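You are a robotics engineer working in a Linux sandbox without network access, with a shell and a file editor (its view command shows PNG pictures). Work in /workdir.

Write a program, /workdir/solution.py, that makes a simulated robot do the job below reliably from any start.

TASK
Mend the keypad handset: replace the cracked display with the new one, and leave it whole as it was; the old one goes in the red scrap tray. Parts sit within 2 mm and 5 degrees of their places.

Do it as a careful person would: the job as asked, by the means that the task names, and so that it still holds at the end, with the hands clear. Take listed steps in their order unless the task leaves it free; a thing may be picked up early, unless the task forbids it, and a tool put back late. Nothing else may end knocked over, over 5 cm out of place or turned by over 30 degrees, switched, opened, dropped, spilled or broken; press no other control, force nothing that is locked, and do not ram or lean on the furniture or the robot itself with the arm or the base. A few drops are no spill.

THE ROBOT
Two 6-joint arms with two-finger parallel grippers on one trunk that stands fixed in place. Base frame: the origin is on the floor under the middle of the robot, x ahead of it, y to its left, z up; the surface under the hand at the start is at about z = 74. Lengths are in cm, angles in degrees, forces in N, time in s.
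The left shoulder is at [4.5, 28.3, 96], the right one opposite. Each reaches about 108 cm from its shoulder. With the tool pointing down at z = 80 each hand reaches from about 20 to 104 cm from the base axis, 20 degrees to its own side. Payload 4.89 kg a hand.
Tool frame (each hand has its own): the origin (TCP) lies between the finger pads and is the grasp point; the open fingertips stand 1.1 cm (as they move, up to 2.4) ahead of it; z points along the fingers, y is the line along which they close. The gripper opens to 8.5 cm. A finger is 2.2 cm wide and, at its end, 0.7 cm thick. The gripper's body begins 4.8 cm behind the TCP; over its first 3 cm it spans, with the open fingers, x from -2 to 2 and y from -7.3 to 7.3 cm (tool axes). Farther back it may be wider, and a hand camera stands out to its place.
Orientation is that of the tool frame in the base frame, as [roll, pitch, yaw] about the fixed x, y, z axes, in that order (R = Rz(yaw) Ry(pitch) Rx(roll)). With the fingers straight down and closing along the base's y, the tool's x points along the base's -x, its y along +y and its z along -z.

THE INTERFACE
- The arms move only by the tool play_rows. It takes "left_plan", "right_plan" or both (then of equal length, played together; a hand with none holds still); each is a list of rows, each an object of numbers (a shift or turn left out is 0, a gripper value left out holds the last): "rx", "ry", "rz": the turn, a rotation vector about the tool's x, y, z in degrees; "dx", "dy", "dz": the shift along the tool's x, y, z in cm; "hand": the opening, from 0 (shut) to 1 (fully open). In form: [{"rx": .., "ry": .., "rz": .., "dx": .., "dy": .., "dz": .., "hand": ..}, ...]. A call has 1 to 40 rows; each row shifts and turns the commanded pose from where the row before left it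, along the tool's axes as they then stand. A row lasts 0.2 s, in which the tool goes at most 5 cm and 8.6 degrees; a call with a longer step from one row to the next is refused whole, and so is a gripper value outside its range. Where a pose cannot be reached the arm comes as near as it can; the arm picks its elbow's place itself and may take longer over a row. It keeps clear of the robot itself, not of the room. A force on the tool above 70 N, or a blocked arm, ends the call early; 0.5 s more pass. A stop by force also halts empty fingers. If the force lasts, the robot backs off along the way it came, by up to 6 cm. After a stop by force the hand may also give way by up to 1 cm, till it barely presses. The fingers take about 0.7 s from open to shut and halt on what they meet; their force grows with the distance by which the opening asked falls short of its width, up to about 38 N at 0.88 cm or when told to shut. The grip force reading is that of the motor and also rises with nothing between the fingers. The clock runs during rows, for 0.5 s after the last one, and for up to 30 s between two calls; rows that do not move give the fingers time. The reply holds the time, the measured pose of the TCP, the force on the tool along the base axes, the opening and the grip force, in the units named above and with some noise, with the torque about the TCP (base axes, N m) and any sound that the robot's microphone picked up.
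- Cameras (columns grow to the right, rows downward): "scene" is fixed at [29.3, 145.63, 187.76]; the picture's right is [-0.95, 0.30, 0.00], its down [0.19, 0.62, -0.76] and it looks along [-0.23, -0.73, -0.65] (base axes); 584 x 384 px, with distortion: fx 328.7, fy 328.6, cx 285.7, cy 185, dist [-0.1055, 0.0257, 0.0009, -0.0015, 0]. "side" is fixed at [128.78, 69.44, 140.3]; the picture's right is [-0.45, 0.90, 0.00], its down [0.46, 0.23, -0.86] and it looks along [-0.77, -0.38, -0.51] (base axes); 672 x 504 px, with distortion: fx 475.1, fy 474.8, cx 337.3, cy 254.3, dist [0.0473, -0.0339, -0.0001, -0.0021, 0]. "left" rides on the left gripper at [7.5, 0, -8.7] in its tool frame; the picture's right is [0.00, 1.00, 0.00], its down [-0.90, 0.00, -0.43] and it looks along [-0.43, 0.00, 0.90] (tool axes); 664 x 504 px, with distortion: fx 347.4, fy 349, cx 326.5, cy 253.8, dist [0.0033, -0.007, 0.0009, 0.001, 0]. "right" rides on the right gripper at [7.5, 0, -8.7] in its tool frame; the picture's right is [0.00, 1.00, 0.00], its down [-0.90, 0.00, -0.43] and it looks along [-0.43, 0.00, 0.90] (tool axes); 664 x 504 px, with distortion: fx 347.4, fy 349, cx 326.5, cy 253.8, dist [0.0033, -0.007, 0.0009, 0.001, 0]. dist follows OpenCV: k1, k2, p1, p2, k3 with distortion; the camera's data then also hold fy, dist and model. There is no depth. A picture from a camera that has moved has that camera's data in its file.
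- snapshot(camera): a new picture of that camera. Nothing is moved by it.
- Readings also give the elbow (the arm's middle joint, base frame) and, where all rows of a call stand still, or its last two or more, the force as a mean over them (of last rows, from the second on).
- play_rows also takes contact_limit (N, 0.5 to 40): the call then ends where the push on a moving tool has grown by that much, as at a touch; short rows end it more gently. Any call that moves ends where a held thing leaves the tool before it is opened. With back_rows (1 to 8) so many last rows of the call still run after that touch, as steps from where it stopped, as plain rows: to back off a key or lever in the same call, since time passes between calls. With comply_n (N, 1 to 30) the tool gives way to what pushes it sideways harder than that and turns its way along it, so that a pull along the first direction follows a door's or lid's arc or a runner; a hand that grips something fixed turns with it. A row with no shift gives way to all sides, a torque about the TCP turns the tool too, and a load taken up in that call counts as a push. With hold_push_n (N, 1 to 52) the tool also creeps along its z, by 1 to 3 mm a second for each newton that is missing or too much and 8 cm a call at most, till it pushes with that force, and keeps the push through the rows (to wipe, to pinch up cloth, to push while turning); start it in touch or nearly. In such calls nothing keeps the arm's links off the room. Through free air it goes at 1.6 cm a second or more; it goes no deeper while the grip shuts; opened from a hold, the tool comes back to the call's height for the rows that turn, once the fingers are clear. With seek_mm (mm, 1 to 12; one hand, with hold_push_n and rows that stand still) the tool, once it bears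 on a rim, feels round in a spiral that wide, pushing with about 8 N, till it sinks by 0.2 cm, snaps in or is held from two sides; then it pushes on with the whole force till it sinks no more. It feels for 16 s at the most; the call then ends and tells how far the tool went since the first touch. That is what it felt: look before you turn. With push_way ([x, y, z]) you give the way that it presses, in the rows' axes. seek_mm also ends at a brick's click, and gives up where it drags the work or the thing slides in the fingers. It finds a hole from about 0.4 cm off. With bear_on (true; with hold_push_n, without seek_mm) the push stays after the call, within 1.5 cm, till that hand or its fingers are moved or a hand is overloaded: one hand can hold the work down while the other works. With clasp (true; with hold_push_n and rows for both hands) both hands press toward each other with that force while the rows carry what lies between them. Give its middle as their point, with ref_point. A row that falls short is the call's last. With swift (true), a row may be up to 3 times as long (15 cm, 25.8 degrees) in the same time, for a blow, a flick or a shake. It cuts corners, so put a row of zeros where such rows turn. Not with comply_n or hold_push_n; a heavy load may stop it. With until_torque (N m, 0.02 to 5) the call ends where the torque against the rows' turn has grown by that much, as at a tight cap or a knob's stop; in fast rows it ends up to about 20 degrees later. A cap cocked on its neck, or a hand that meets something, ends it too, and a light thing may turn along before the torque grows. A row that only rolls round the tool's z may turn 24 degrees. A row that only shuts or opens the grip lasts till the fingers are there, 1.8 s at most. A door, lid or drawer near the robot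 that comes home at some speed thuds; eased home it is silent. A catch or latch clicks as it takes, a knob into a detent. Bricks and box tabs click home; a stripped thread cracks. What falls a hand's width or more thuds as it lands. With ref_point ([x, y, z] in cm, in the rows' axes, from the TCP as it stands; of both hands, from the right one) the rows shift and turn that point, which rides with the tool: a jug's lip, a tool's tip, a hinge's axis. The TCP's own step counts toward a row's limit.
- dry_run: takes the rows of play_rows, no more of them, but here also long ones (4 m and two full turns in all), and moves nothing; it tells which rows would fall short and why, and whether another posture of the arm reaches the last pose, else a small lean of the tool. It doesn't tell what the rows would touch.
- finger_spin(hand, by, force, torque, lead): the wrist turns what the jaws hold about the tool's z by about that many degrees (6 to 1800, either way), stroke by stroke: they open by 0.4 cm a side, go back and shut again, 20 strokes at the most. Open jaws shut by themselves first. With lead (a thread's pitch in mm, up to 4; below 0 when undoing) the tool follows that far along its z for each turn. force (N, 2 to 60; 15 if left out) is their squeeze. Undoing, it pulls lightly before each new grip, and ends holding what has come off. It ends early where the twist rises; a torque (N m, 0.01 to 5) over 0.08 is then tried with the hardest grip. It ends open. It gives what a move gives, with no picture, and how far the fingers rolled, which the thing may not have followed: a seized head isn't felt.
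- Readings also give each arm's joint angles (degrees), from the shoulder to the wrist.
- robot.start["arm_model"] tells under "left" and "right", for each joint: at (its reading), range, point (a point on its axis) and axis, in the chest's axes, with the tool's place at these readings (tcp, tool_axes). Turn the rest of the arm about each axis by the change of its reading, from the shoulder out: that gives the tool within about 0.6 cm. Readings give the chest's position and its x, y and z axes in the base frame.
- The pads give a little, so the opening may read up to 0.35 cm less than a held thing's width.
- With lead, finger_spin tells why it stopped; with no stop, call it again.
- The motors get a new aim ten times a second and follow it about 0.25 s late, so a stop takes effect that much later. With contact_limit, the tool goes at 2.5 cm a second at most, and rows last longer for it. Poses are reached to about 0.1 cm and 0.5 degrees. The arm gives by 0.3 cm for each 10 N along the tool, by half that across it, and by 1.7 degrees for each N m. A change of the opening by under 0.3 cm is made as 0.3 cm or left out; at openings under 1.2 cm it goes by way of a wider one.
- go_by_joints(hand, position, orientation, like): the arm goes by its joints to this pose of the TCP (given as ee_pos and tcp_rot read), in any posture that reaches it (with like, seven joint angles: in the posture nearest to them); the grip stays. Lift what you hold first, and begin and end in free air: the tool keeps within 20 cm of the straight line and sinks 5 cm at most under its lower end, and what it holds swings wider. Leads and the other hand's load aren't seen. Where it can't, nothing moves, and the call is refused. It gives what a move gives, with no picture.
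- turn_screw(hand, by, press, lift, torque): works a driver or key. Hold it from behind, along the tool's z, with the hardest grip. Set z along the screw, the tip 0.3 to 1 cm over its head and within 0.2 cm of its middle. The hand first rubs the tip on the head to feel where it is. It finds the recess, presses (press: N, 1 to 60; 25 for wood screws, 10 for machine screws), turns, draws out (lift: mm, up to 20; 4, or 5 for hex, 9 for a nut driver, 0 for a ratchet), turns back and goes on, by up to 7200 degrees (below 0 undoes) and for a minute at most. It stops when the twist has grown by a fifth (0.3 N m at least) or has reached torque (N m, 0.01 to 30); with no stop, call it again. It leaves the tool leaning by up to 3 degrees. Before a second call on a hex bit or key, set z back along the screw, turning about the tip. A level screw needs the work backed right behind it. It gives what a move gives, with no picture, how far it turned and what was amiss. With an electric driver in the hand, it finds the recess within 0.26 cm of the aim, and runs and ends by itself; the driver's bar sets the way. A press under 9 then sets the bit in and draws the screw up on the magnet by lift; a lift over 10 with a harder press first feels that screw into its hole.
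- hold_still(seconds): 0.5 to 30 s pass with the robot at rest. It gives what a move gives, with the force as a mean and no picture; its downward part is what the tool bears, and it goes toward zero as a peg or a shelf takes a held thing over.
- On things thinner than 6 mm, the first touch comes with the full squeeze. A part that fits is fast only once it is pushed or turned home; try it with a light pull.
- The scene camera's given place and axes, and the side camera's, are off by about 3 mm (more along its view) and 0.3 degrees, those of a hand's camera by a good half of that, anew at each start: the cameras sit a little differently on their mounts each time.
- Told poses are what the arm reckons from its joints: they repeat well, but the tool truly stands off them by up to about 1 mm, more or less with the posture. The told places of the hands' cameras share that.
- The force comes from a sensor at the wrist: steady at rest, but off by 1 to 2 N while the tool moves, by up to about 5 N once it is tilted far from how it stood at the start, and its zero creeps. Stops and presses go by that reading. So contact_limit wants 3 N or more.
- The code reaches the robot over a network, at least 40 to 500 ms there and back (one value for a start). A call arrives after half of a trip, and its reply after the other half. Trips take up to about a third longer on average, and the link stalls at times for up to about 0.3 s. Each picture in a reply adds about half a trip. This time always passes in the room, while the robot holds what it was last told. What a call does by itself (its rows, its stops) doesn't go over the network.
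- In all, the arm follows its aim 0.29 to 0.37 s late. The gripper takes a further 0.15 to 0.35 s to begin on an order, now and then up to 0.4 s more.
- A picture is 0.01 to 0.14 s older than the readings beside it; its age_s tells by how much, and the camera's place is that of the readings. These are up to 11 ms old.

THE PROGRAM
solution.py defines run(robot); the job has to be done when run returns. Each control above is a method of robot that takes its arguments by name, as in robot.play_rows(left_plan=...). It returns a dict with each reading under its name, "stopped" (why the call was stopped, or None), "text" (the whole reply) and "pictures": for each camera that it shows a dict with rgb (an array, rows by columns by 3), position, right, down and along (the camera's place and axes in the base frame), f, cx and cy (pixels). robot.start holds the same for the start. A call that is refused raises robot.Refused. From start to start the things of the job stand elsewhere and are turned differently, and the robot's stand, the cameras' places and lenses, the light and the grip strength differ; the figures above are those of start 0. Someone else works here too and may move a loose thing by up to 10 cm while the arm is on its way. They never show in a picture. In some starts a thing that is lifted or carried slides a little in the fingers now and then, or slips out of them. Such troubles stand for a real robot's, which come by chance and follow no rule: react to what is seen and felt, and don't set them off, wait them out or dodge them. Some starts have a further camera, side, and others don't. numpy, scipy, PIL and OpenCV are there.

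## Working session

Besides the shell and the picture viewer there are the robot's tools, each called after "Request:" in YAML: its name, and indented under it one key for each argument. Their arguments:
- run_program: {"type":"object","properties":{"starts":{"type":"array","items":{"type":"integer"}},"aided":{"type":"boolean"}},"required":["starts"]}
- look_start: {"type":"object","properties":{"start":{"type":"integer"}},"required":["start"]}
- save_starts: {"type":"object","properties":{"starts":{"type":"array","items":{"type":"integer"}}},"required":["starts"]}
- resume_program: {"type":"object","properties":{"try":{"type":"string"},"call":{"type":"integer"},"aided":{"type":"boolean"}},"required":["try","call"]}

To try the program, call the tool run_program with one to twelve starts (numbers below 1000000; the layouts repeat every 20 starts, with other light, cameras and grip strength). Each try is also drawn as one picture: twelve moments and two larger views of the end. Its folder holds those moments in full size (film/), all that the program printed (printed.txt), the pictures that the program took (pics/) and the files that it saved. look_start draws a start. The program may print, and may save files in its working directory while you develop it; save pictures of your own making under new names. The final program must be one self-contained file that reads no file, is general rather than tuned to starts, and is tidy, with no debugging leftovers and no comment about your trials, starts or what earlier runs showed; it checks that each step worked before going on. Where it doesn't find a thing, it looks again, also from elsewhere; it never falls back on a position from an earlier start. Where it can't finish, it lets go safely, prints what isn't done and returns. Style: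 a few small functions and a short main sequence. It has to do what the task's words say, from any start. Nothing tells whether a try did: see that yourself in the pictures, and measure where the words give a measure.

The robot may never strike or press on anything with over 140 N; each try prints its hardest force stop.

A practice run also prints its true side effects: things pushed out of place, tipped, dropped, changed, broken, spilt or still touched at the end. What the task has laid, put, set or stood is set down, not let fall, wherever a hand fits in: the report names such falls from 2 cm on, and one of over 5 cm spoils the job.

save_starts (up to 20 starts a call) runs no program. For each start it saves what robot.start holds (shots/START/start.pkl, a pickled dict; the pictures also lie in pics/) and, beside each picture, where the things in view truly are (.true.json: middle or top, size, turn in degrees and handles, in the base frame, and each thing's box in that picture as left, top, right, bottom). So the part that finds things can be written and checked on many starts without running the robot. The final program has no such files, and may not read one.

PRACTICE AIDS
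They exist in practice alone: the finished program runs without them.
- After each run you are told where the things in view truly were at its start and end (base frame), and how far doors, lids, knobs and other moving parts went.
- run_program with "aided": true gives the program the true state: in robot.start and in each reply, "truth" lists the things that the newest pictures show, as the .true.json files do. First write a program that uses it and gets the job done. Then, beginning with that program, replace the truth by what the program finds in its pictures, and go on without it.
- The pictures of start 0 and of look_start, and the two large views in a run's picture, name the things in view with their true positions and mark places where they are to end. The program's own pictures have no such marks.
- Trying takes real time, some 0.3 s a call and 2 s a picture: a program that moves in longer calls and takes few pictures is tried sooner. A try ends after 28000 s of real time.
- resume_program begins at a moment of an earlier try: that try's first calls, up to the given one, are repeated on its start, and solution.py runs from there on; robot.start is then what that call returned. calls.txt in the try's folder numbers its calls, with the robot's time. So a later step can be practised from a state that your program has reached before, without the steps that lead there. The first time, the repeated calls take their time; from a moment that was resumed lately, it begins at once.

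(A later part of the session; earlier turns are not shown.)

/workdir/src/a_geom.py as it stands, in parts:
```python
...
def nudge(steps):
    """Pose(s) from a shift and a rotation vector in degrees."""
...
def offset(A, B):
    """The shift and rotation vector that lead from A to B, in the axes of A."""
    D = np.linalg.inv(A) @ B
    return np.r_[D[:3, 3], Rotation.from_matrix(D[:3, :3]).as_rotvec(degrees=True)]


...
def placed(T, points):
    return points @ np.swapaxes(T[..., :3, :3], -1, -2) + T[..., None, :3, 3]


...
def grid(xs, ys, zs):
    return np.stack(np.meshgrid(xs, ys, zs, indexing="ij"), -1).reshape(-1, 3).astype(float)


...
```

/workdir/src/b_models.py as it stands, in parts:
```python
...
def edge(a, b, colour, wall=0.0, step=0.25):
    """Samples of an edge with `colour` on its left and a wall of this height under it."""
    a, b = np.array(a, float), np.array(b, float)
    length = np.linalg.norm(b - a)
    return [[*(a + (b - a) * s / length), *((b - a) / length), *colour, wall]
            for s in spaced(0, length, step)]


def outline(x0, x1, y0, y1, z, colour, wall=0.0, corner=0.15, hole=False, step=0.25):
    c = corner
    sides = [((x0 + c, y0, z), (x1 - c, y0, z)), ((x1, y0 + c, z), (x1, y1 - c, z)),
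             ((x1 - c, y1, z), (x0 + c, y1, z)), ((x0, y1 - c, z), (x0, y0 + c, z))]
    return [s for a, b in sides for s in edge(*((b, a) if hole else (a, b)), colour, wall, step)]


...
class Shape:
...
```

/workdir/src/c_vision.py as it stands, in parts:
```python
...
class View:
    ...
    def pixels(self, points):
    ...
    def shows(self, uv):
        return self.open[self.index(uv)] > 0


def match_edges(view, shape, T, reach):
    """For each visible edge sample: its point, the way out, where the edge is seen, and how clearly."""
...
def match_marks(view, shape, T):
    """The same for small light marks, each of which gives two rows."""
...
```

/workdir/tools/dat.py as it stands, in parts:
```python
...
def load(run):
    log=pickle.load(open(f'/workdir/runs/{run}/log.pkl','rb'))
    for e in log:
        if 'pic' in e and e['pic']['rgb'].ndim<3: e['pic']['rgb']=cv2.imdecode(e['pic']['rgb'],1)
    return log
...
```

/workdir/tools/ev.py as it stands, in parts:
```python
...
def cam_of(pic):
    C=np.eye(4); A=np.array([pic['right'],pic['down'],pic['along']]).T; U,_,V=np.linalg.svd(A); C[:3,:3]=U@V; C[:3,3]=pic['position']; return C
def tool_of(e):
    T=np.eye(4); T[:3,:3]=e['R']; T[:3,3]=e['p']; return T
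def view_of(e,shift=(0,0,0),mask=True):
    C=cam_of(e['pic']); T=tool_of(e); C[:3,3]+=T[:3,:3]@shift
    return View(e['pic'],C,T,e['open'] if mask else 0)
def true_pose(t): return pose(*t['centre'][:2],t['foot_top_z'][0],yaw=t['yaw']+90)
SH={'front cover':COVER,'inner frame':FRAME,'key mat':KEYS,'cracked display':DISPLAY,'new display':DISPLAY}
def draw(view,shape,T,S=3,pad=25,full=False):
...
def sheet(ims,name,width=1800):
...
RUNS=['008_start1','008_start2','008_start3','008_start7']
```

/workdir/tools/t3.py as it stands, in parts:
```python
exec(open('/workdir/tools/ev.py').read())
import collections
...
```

View /workdir/out/a.png

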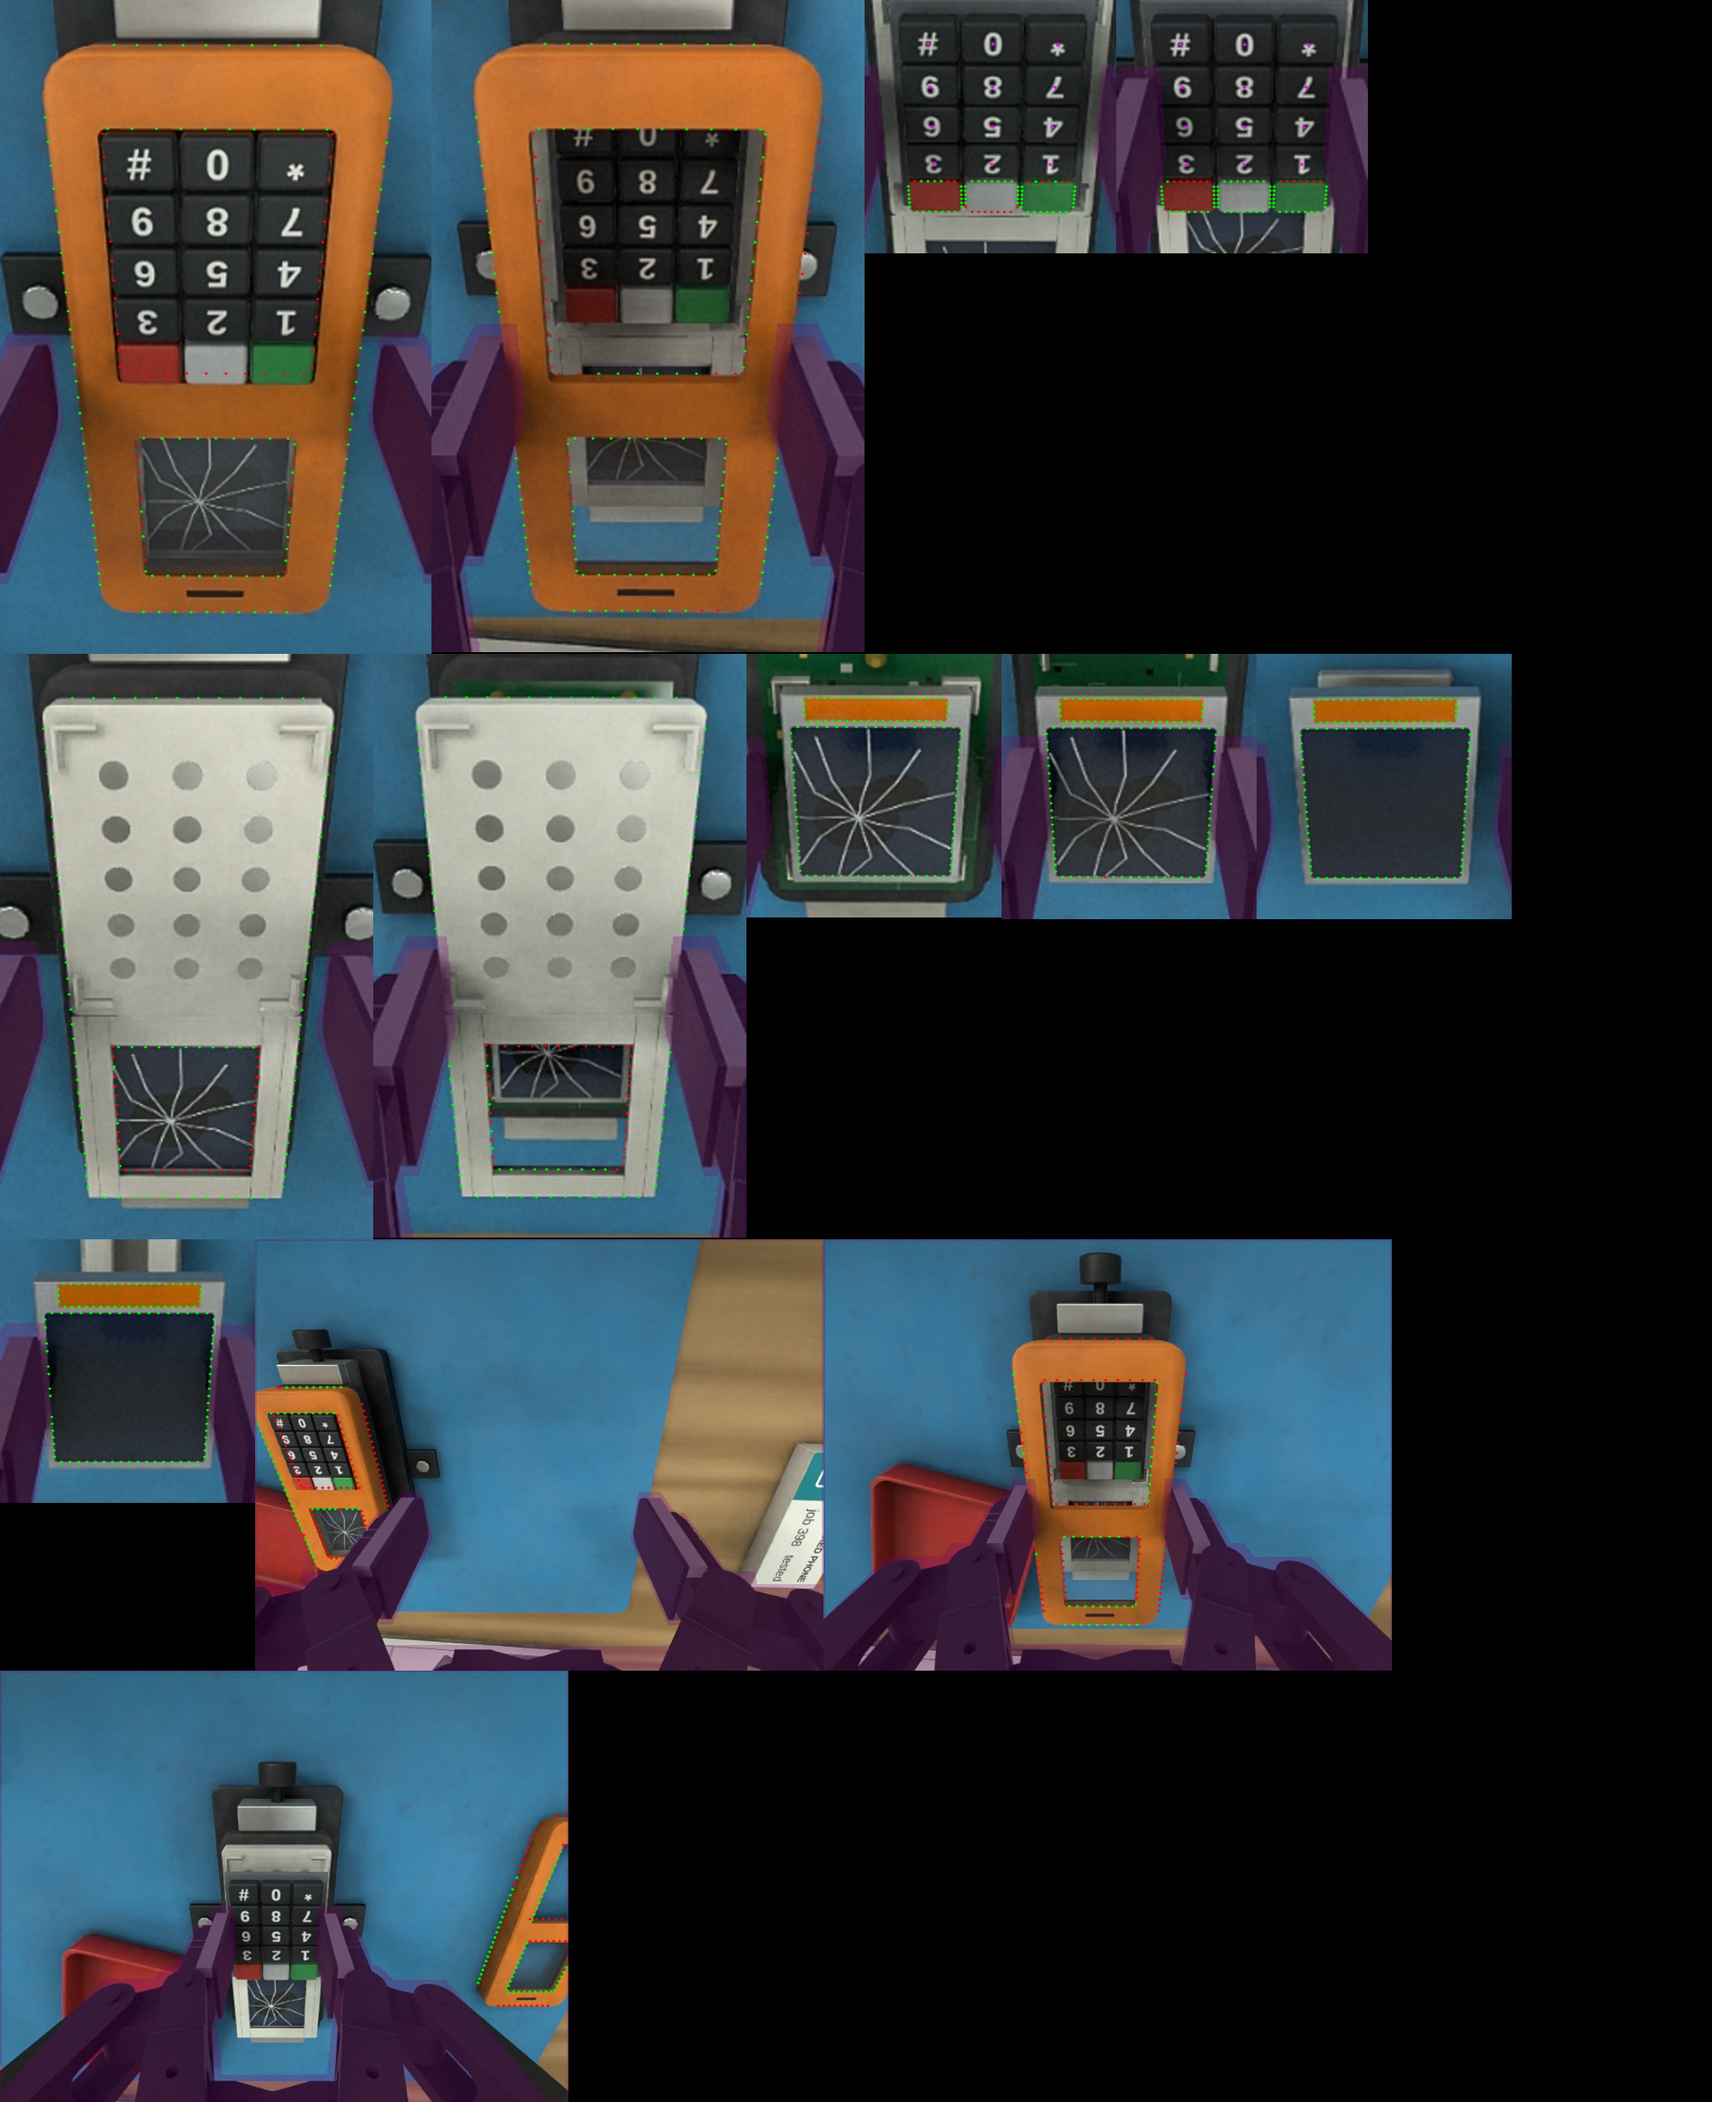

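```bash
cd /workdir; cat > tools/ba.py <<'E'
exec(open('/workdir/tools/ev.py').read())
from scipy.optimize import least_squares
def cover(p):
    L,W,k,d0,d1,dw,z=p
    return Shape((13.2,5.6,1.2),outline(-L,L,-W,W,z,ORANGE,z,corner=1.0,step=.4)+edge((k,-1.8,z),(k,1.8,z),ORANGE,step=.4)+outline(d0,d1,-dw,dw,z,ORANGE,hole=True,step=.4))
def frame(p):
    x0,x1,W,W2,w0,ww,z,z2=p
    return Shape((12.1,4.9,.9),edge((x0,2.,z),(x0,-2.,z),LIGHT,z,.3)+edge((x0+.4,-W,z),(0,-W,z),LIGHT,z,.4)+edge((0,W,z),(x0+.4,W,z),LIGHT,z,.4)
      +edge((.8,-W2,z2),(x1-.2,-W2,z2),LIGHT,z2,.4)+edge((x1,-2.2,z2),(x1,2.2,z2),LIGHT,z2,.3)+edge((x1-.2,W2,z2),(.8,W2,z2),LIGHT,z2,.4)
      +edge((w0,-1.5,z2),(w0,1.5,z2),LIGHT,0,.3)+edge((w0+.2,ww,z2),(4.9,ww,z2),LIGHT,0,.3)+edge((4.9,-ww,z2),(w0+.2,-ww,z2),LIGHT,0,.3))
def keys(p):
    x0,x1,a,b,z=p[:5]
    m=grid([-1.93,-.93,.07,1.07],[-1.27,0,1.27],[z]); m[:,:2]+=np.reshape(p[5:],(12,2))
    return Shape((5.4,4.2,.7),outline(x0,x1,-b,-a,z,RED,step=.15)+outline(x0,x1,a,b,z,GREEN,step=.15),m)
def disp(p):
    g0,g1,gw,s0,s1,sw,z=p
    return Shape((4.8,3.8,.5),outline(g0,g1,-gw,gw,z,DARK,step=.2)+outline(s0,s1,-sw,sw,z,ORANGE,corner=.12,step=.15))
J={'front cover':(cover,[6.6,2.8,-5.42,1.05,5.28,1.67,1.2]),'inner frame':(frame,[-6.05,6.05,2.45,2.45,1.2,1.65,.72,.78]),
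   'key mat':(keys,[1.55,2.45,.68,1.86,.7]+[0]*24),'new display':(disp,[-1.69,2.22,1.72,-2.34,-1.83,1.42,.5])}
data={n:[] for n in J}
for r in RUNS:
    log=load(r); v=view_of(log[2],mask=False)
    T,q=fit(v,PADS,v.tool,(.5,.5,.5,.001,.001,.001),reach=8); M=np.linalg.inv(T)@v.camera
    M0=np.mean([ (np.linalg.inv(tool_of(e))@cam_of(e['pic']))[:3,3] for e in log],0); sh=M[:3,3]-M0
    for e in log:
        kind,_,nn=e['tag'].partition(' '); v=None
        for n in J:
            if n==nn and n in e['truth'] and e['truth'][n]['tilt']==0 and kind in('hover','around','put'):
                v=v or view_of(e,sh); data[n].append((v,true_pose(e['truth'][n])))
import copy
for n,(mk,p) in J.items():
    p=np.array(p,float); p0=p.copy()
    for it in range(4):
        A=[];b=[];E=[];Q=[]
        for v,T0 in data[n]:
            S=mk(p); sig=np.array([.04,.04,.03,.1,.1,.3]); T,q=fit(v,S,fit(v,S,T0)[0]); E.append(offset(T0,T)); Q.append(q)
            op=v.open; v.open=np.ones_like(op)
            def allm(S): return [np.concatenate(x) for x in zip(match_edges(v,S,T,2),match_marks(v,S,T))]
            pts,out,seen,st=allm(S); uv=v.pixels(placed(T,pts)); miss=np.sum((seen-uv)*out,1)
            Jp=[]
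            for k in range(len(p)):
                d=np.zeros(len(p)); d[k]=1e-5; p2=allm(mk(p+d))[0]
                if len(p2)!=len(pts): d=-d; p2=allm(mk(p+d))[0]
                Jp.append(np.sum((v.pixels(placed(T,p2))-uv)*out,1)/d[k] if len(p2)==len(pts) else 0*miss)
            v.open=op; Jp=np.array(Jp).T
            Jt=np.sum((v.pixels(placed(T@nudge(1e-3*np.eye(6)),pts))-uv)*out,2).T/1e-3
            w=np.sqrt(st*v.shows(uv)/(1+(miss/.7)**2)**2)
            F=np.vstack([Jt*w[:,None],np.diag(1/sig)]); G=np.vstack([Jp*w[:,None],np.zeros((6,len(p)))]); y=np.r_[miss*w,offset(T,T0)/sig]
            P=np.eye(len(F))-F@np.linalg.pinv(F); A.append(P@G); b.append(P@y)
        A=np.vstack(A+[np.eye(len(p))/.1]); b=np.concatenate(b+[(p0-p)/.1]); p=p+np.linalg.lstsq(A,b,rcond=None)[0]
    print(n,len(E),p.round(3).tolist(),'\n  mean',np.mean(E,0),'sd',np.std(E,0),'q',np.min(Q).round(2),np.median(Q).round(2))
E
time python tools/ba.py
```

```text
front cover 23 [6.566, 2.787, -5.383, 1.041, 5.202, 1.683, 1.257] 
  mean [ 0.   -0.03  0.01  0.08  0.05 -0.1 ] sd [0.03 0.04 0.04 0.18 0.1  0.13] q 0.93 1.0
inner frame 26 [-5.995, 6.085, 2.461, 2.457, 1.227, 1.639, 0.726, 0.741] 
  mean [-0.    0.    0.    0.03  0.01 -0.1 ] sd [0.04 0.05 0.03 0.17 0.2  0.18] q 0.91 0.99
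key mat 25 [1.516, 2.435, 0.689, 1.867, 0.714, 0.001, -0.001, 0.003, 0.018, 0.115, 0.036, 0.004, -0.006, -0.002, 0.015, 0.055, 0.028, -0.014, 0.004, -0.001, 0.019, -0.014, 0.011, -0.014, -0.022, -0.023, 0.015, -0.036, 0.03] 
  mean [ 0.    0.   -0.01 -0.08 -0.12 -0.01] sd [0.03 0.02 0.03 0.25 0.34 0.15] q 0.9 1.0
new display 12 [-1.68, 2.205, 1.713, -2.339, -1.831, 1.415, 0.549] 
  mean [-0.    0.    0.   -0.05  0.02  0.03] sd [0.03 0.03 0.05 0.31 0.24 0.26] q 1.0 1.0
real	0m32.931s
user	0m33.123s
sys	0m0.938s
```

```bash
cd /workdir; cat > tools/t4.py <<'E'
exec(open('/workdir/tools/ev.py').read())
log=load('008_start1'); sh=(.07,-.04,-.02)
def boxes(v,T,bs,S=2,crop=None):
    im=(255*(np.clip(v.rgb,0,255)/255)**.55)[...,::-1].astype(np.uint8); im=cv2.resize(im,None,fx=S,fy=S,interpolation=cv2.INTER_CUBIC)
    al=[]
    for b in bs:
        P=grid(b[0:2],b[2:4],b[4:6]); uv=(v.pixels(placed(T,P))+.5)*S; al.append(uv)
        for i in range(8):
            for j in (1,2,4):
                if not i&j: cv2.line(im,tuple(uv[i].astype(int)),tuple(uv[i|j].astype(int)),(0,255,255) if i&1 else (255,0,255),1,cv2.LINE_AA)
    al=np.vstack(al); lo=np.maximum(al.min(0)-30,0).astype(int); hi=(al.max(0)+30).astype(int)
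    return im[lo[1]:hi[1],lo[0]:hi[0]]
T=true_pose(log[0]['truth']['front cover']); T[2,3]=74.2
B=[(-10,8.2,-3.5,3.5,0,.8),(-1,1,-5.6,5.6,0,.4),(-6.6,6.6,-2.7,2.7,2.4,3.4),(-8,-6.6,-1.7,1.7,.8,3.1),(6.6,7.6,-1.7,1.7,.8,3.1),(-10.2,-9.2,-.9,.9,1.3,3.1)]
ims=[boxes(view_of(log[i],sh),T,B) for i in (1,2,22,23,28,33,18)]
ims+=[boxes(view_of(log[i],sh),true_pose(log[0]['truth']['red scrap tray']),[(-5,5,-5.5,5.5,0,2.2)]) for i in (0,21,22)]
sheet(ims,'out/a.png',1900)
E
python tools/t4.py
```

```text
(no output)
```

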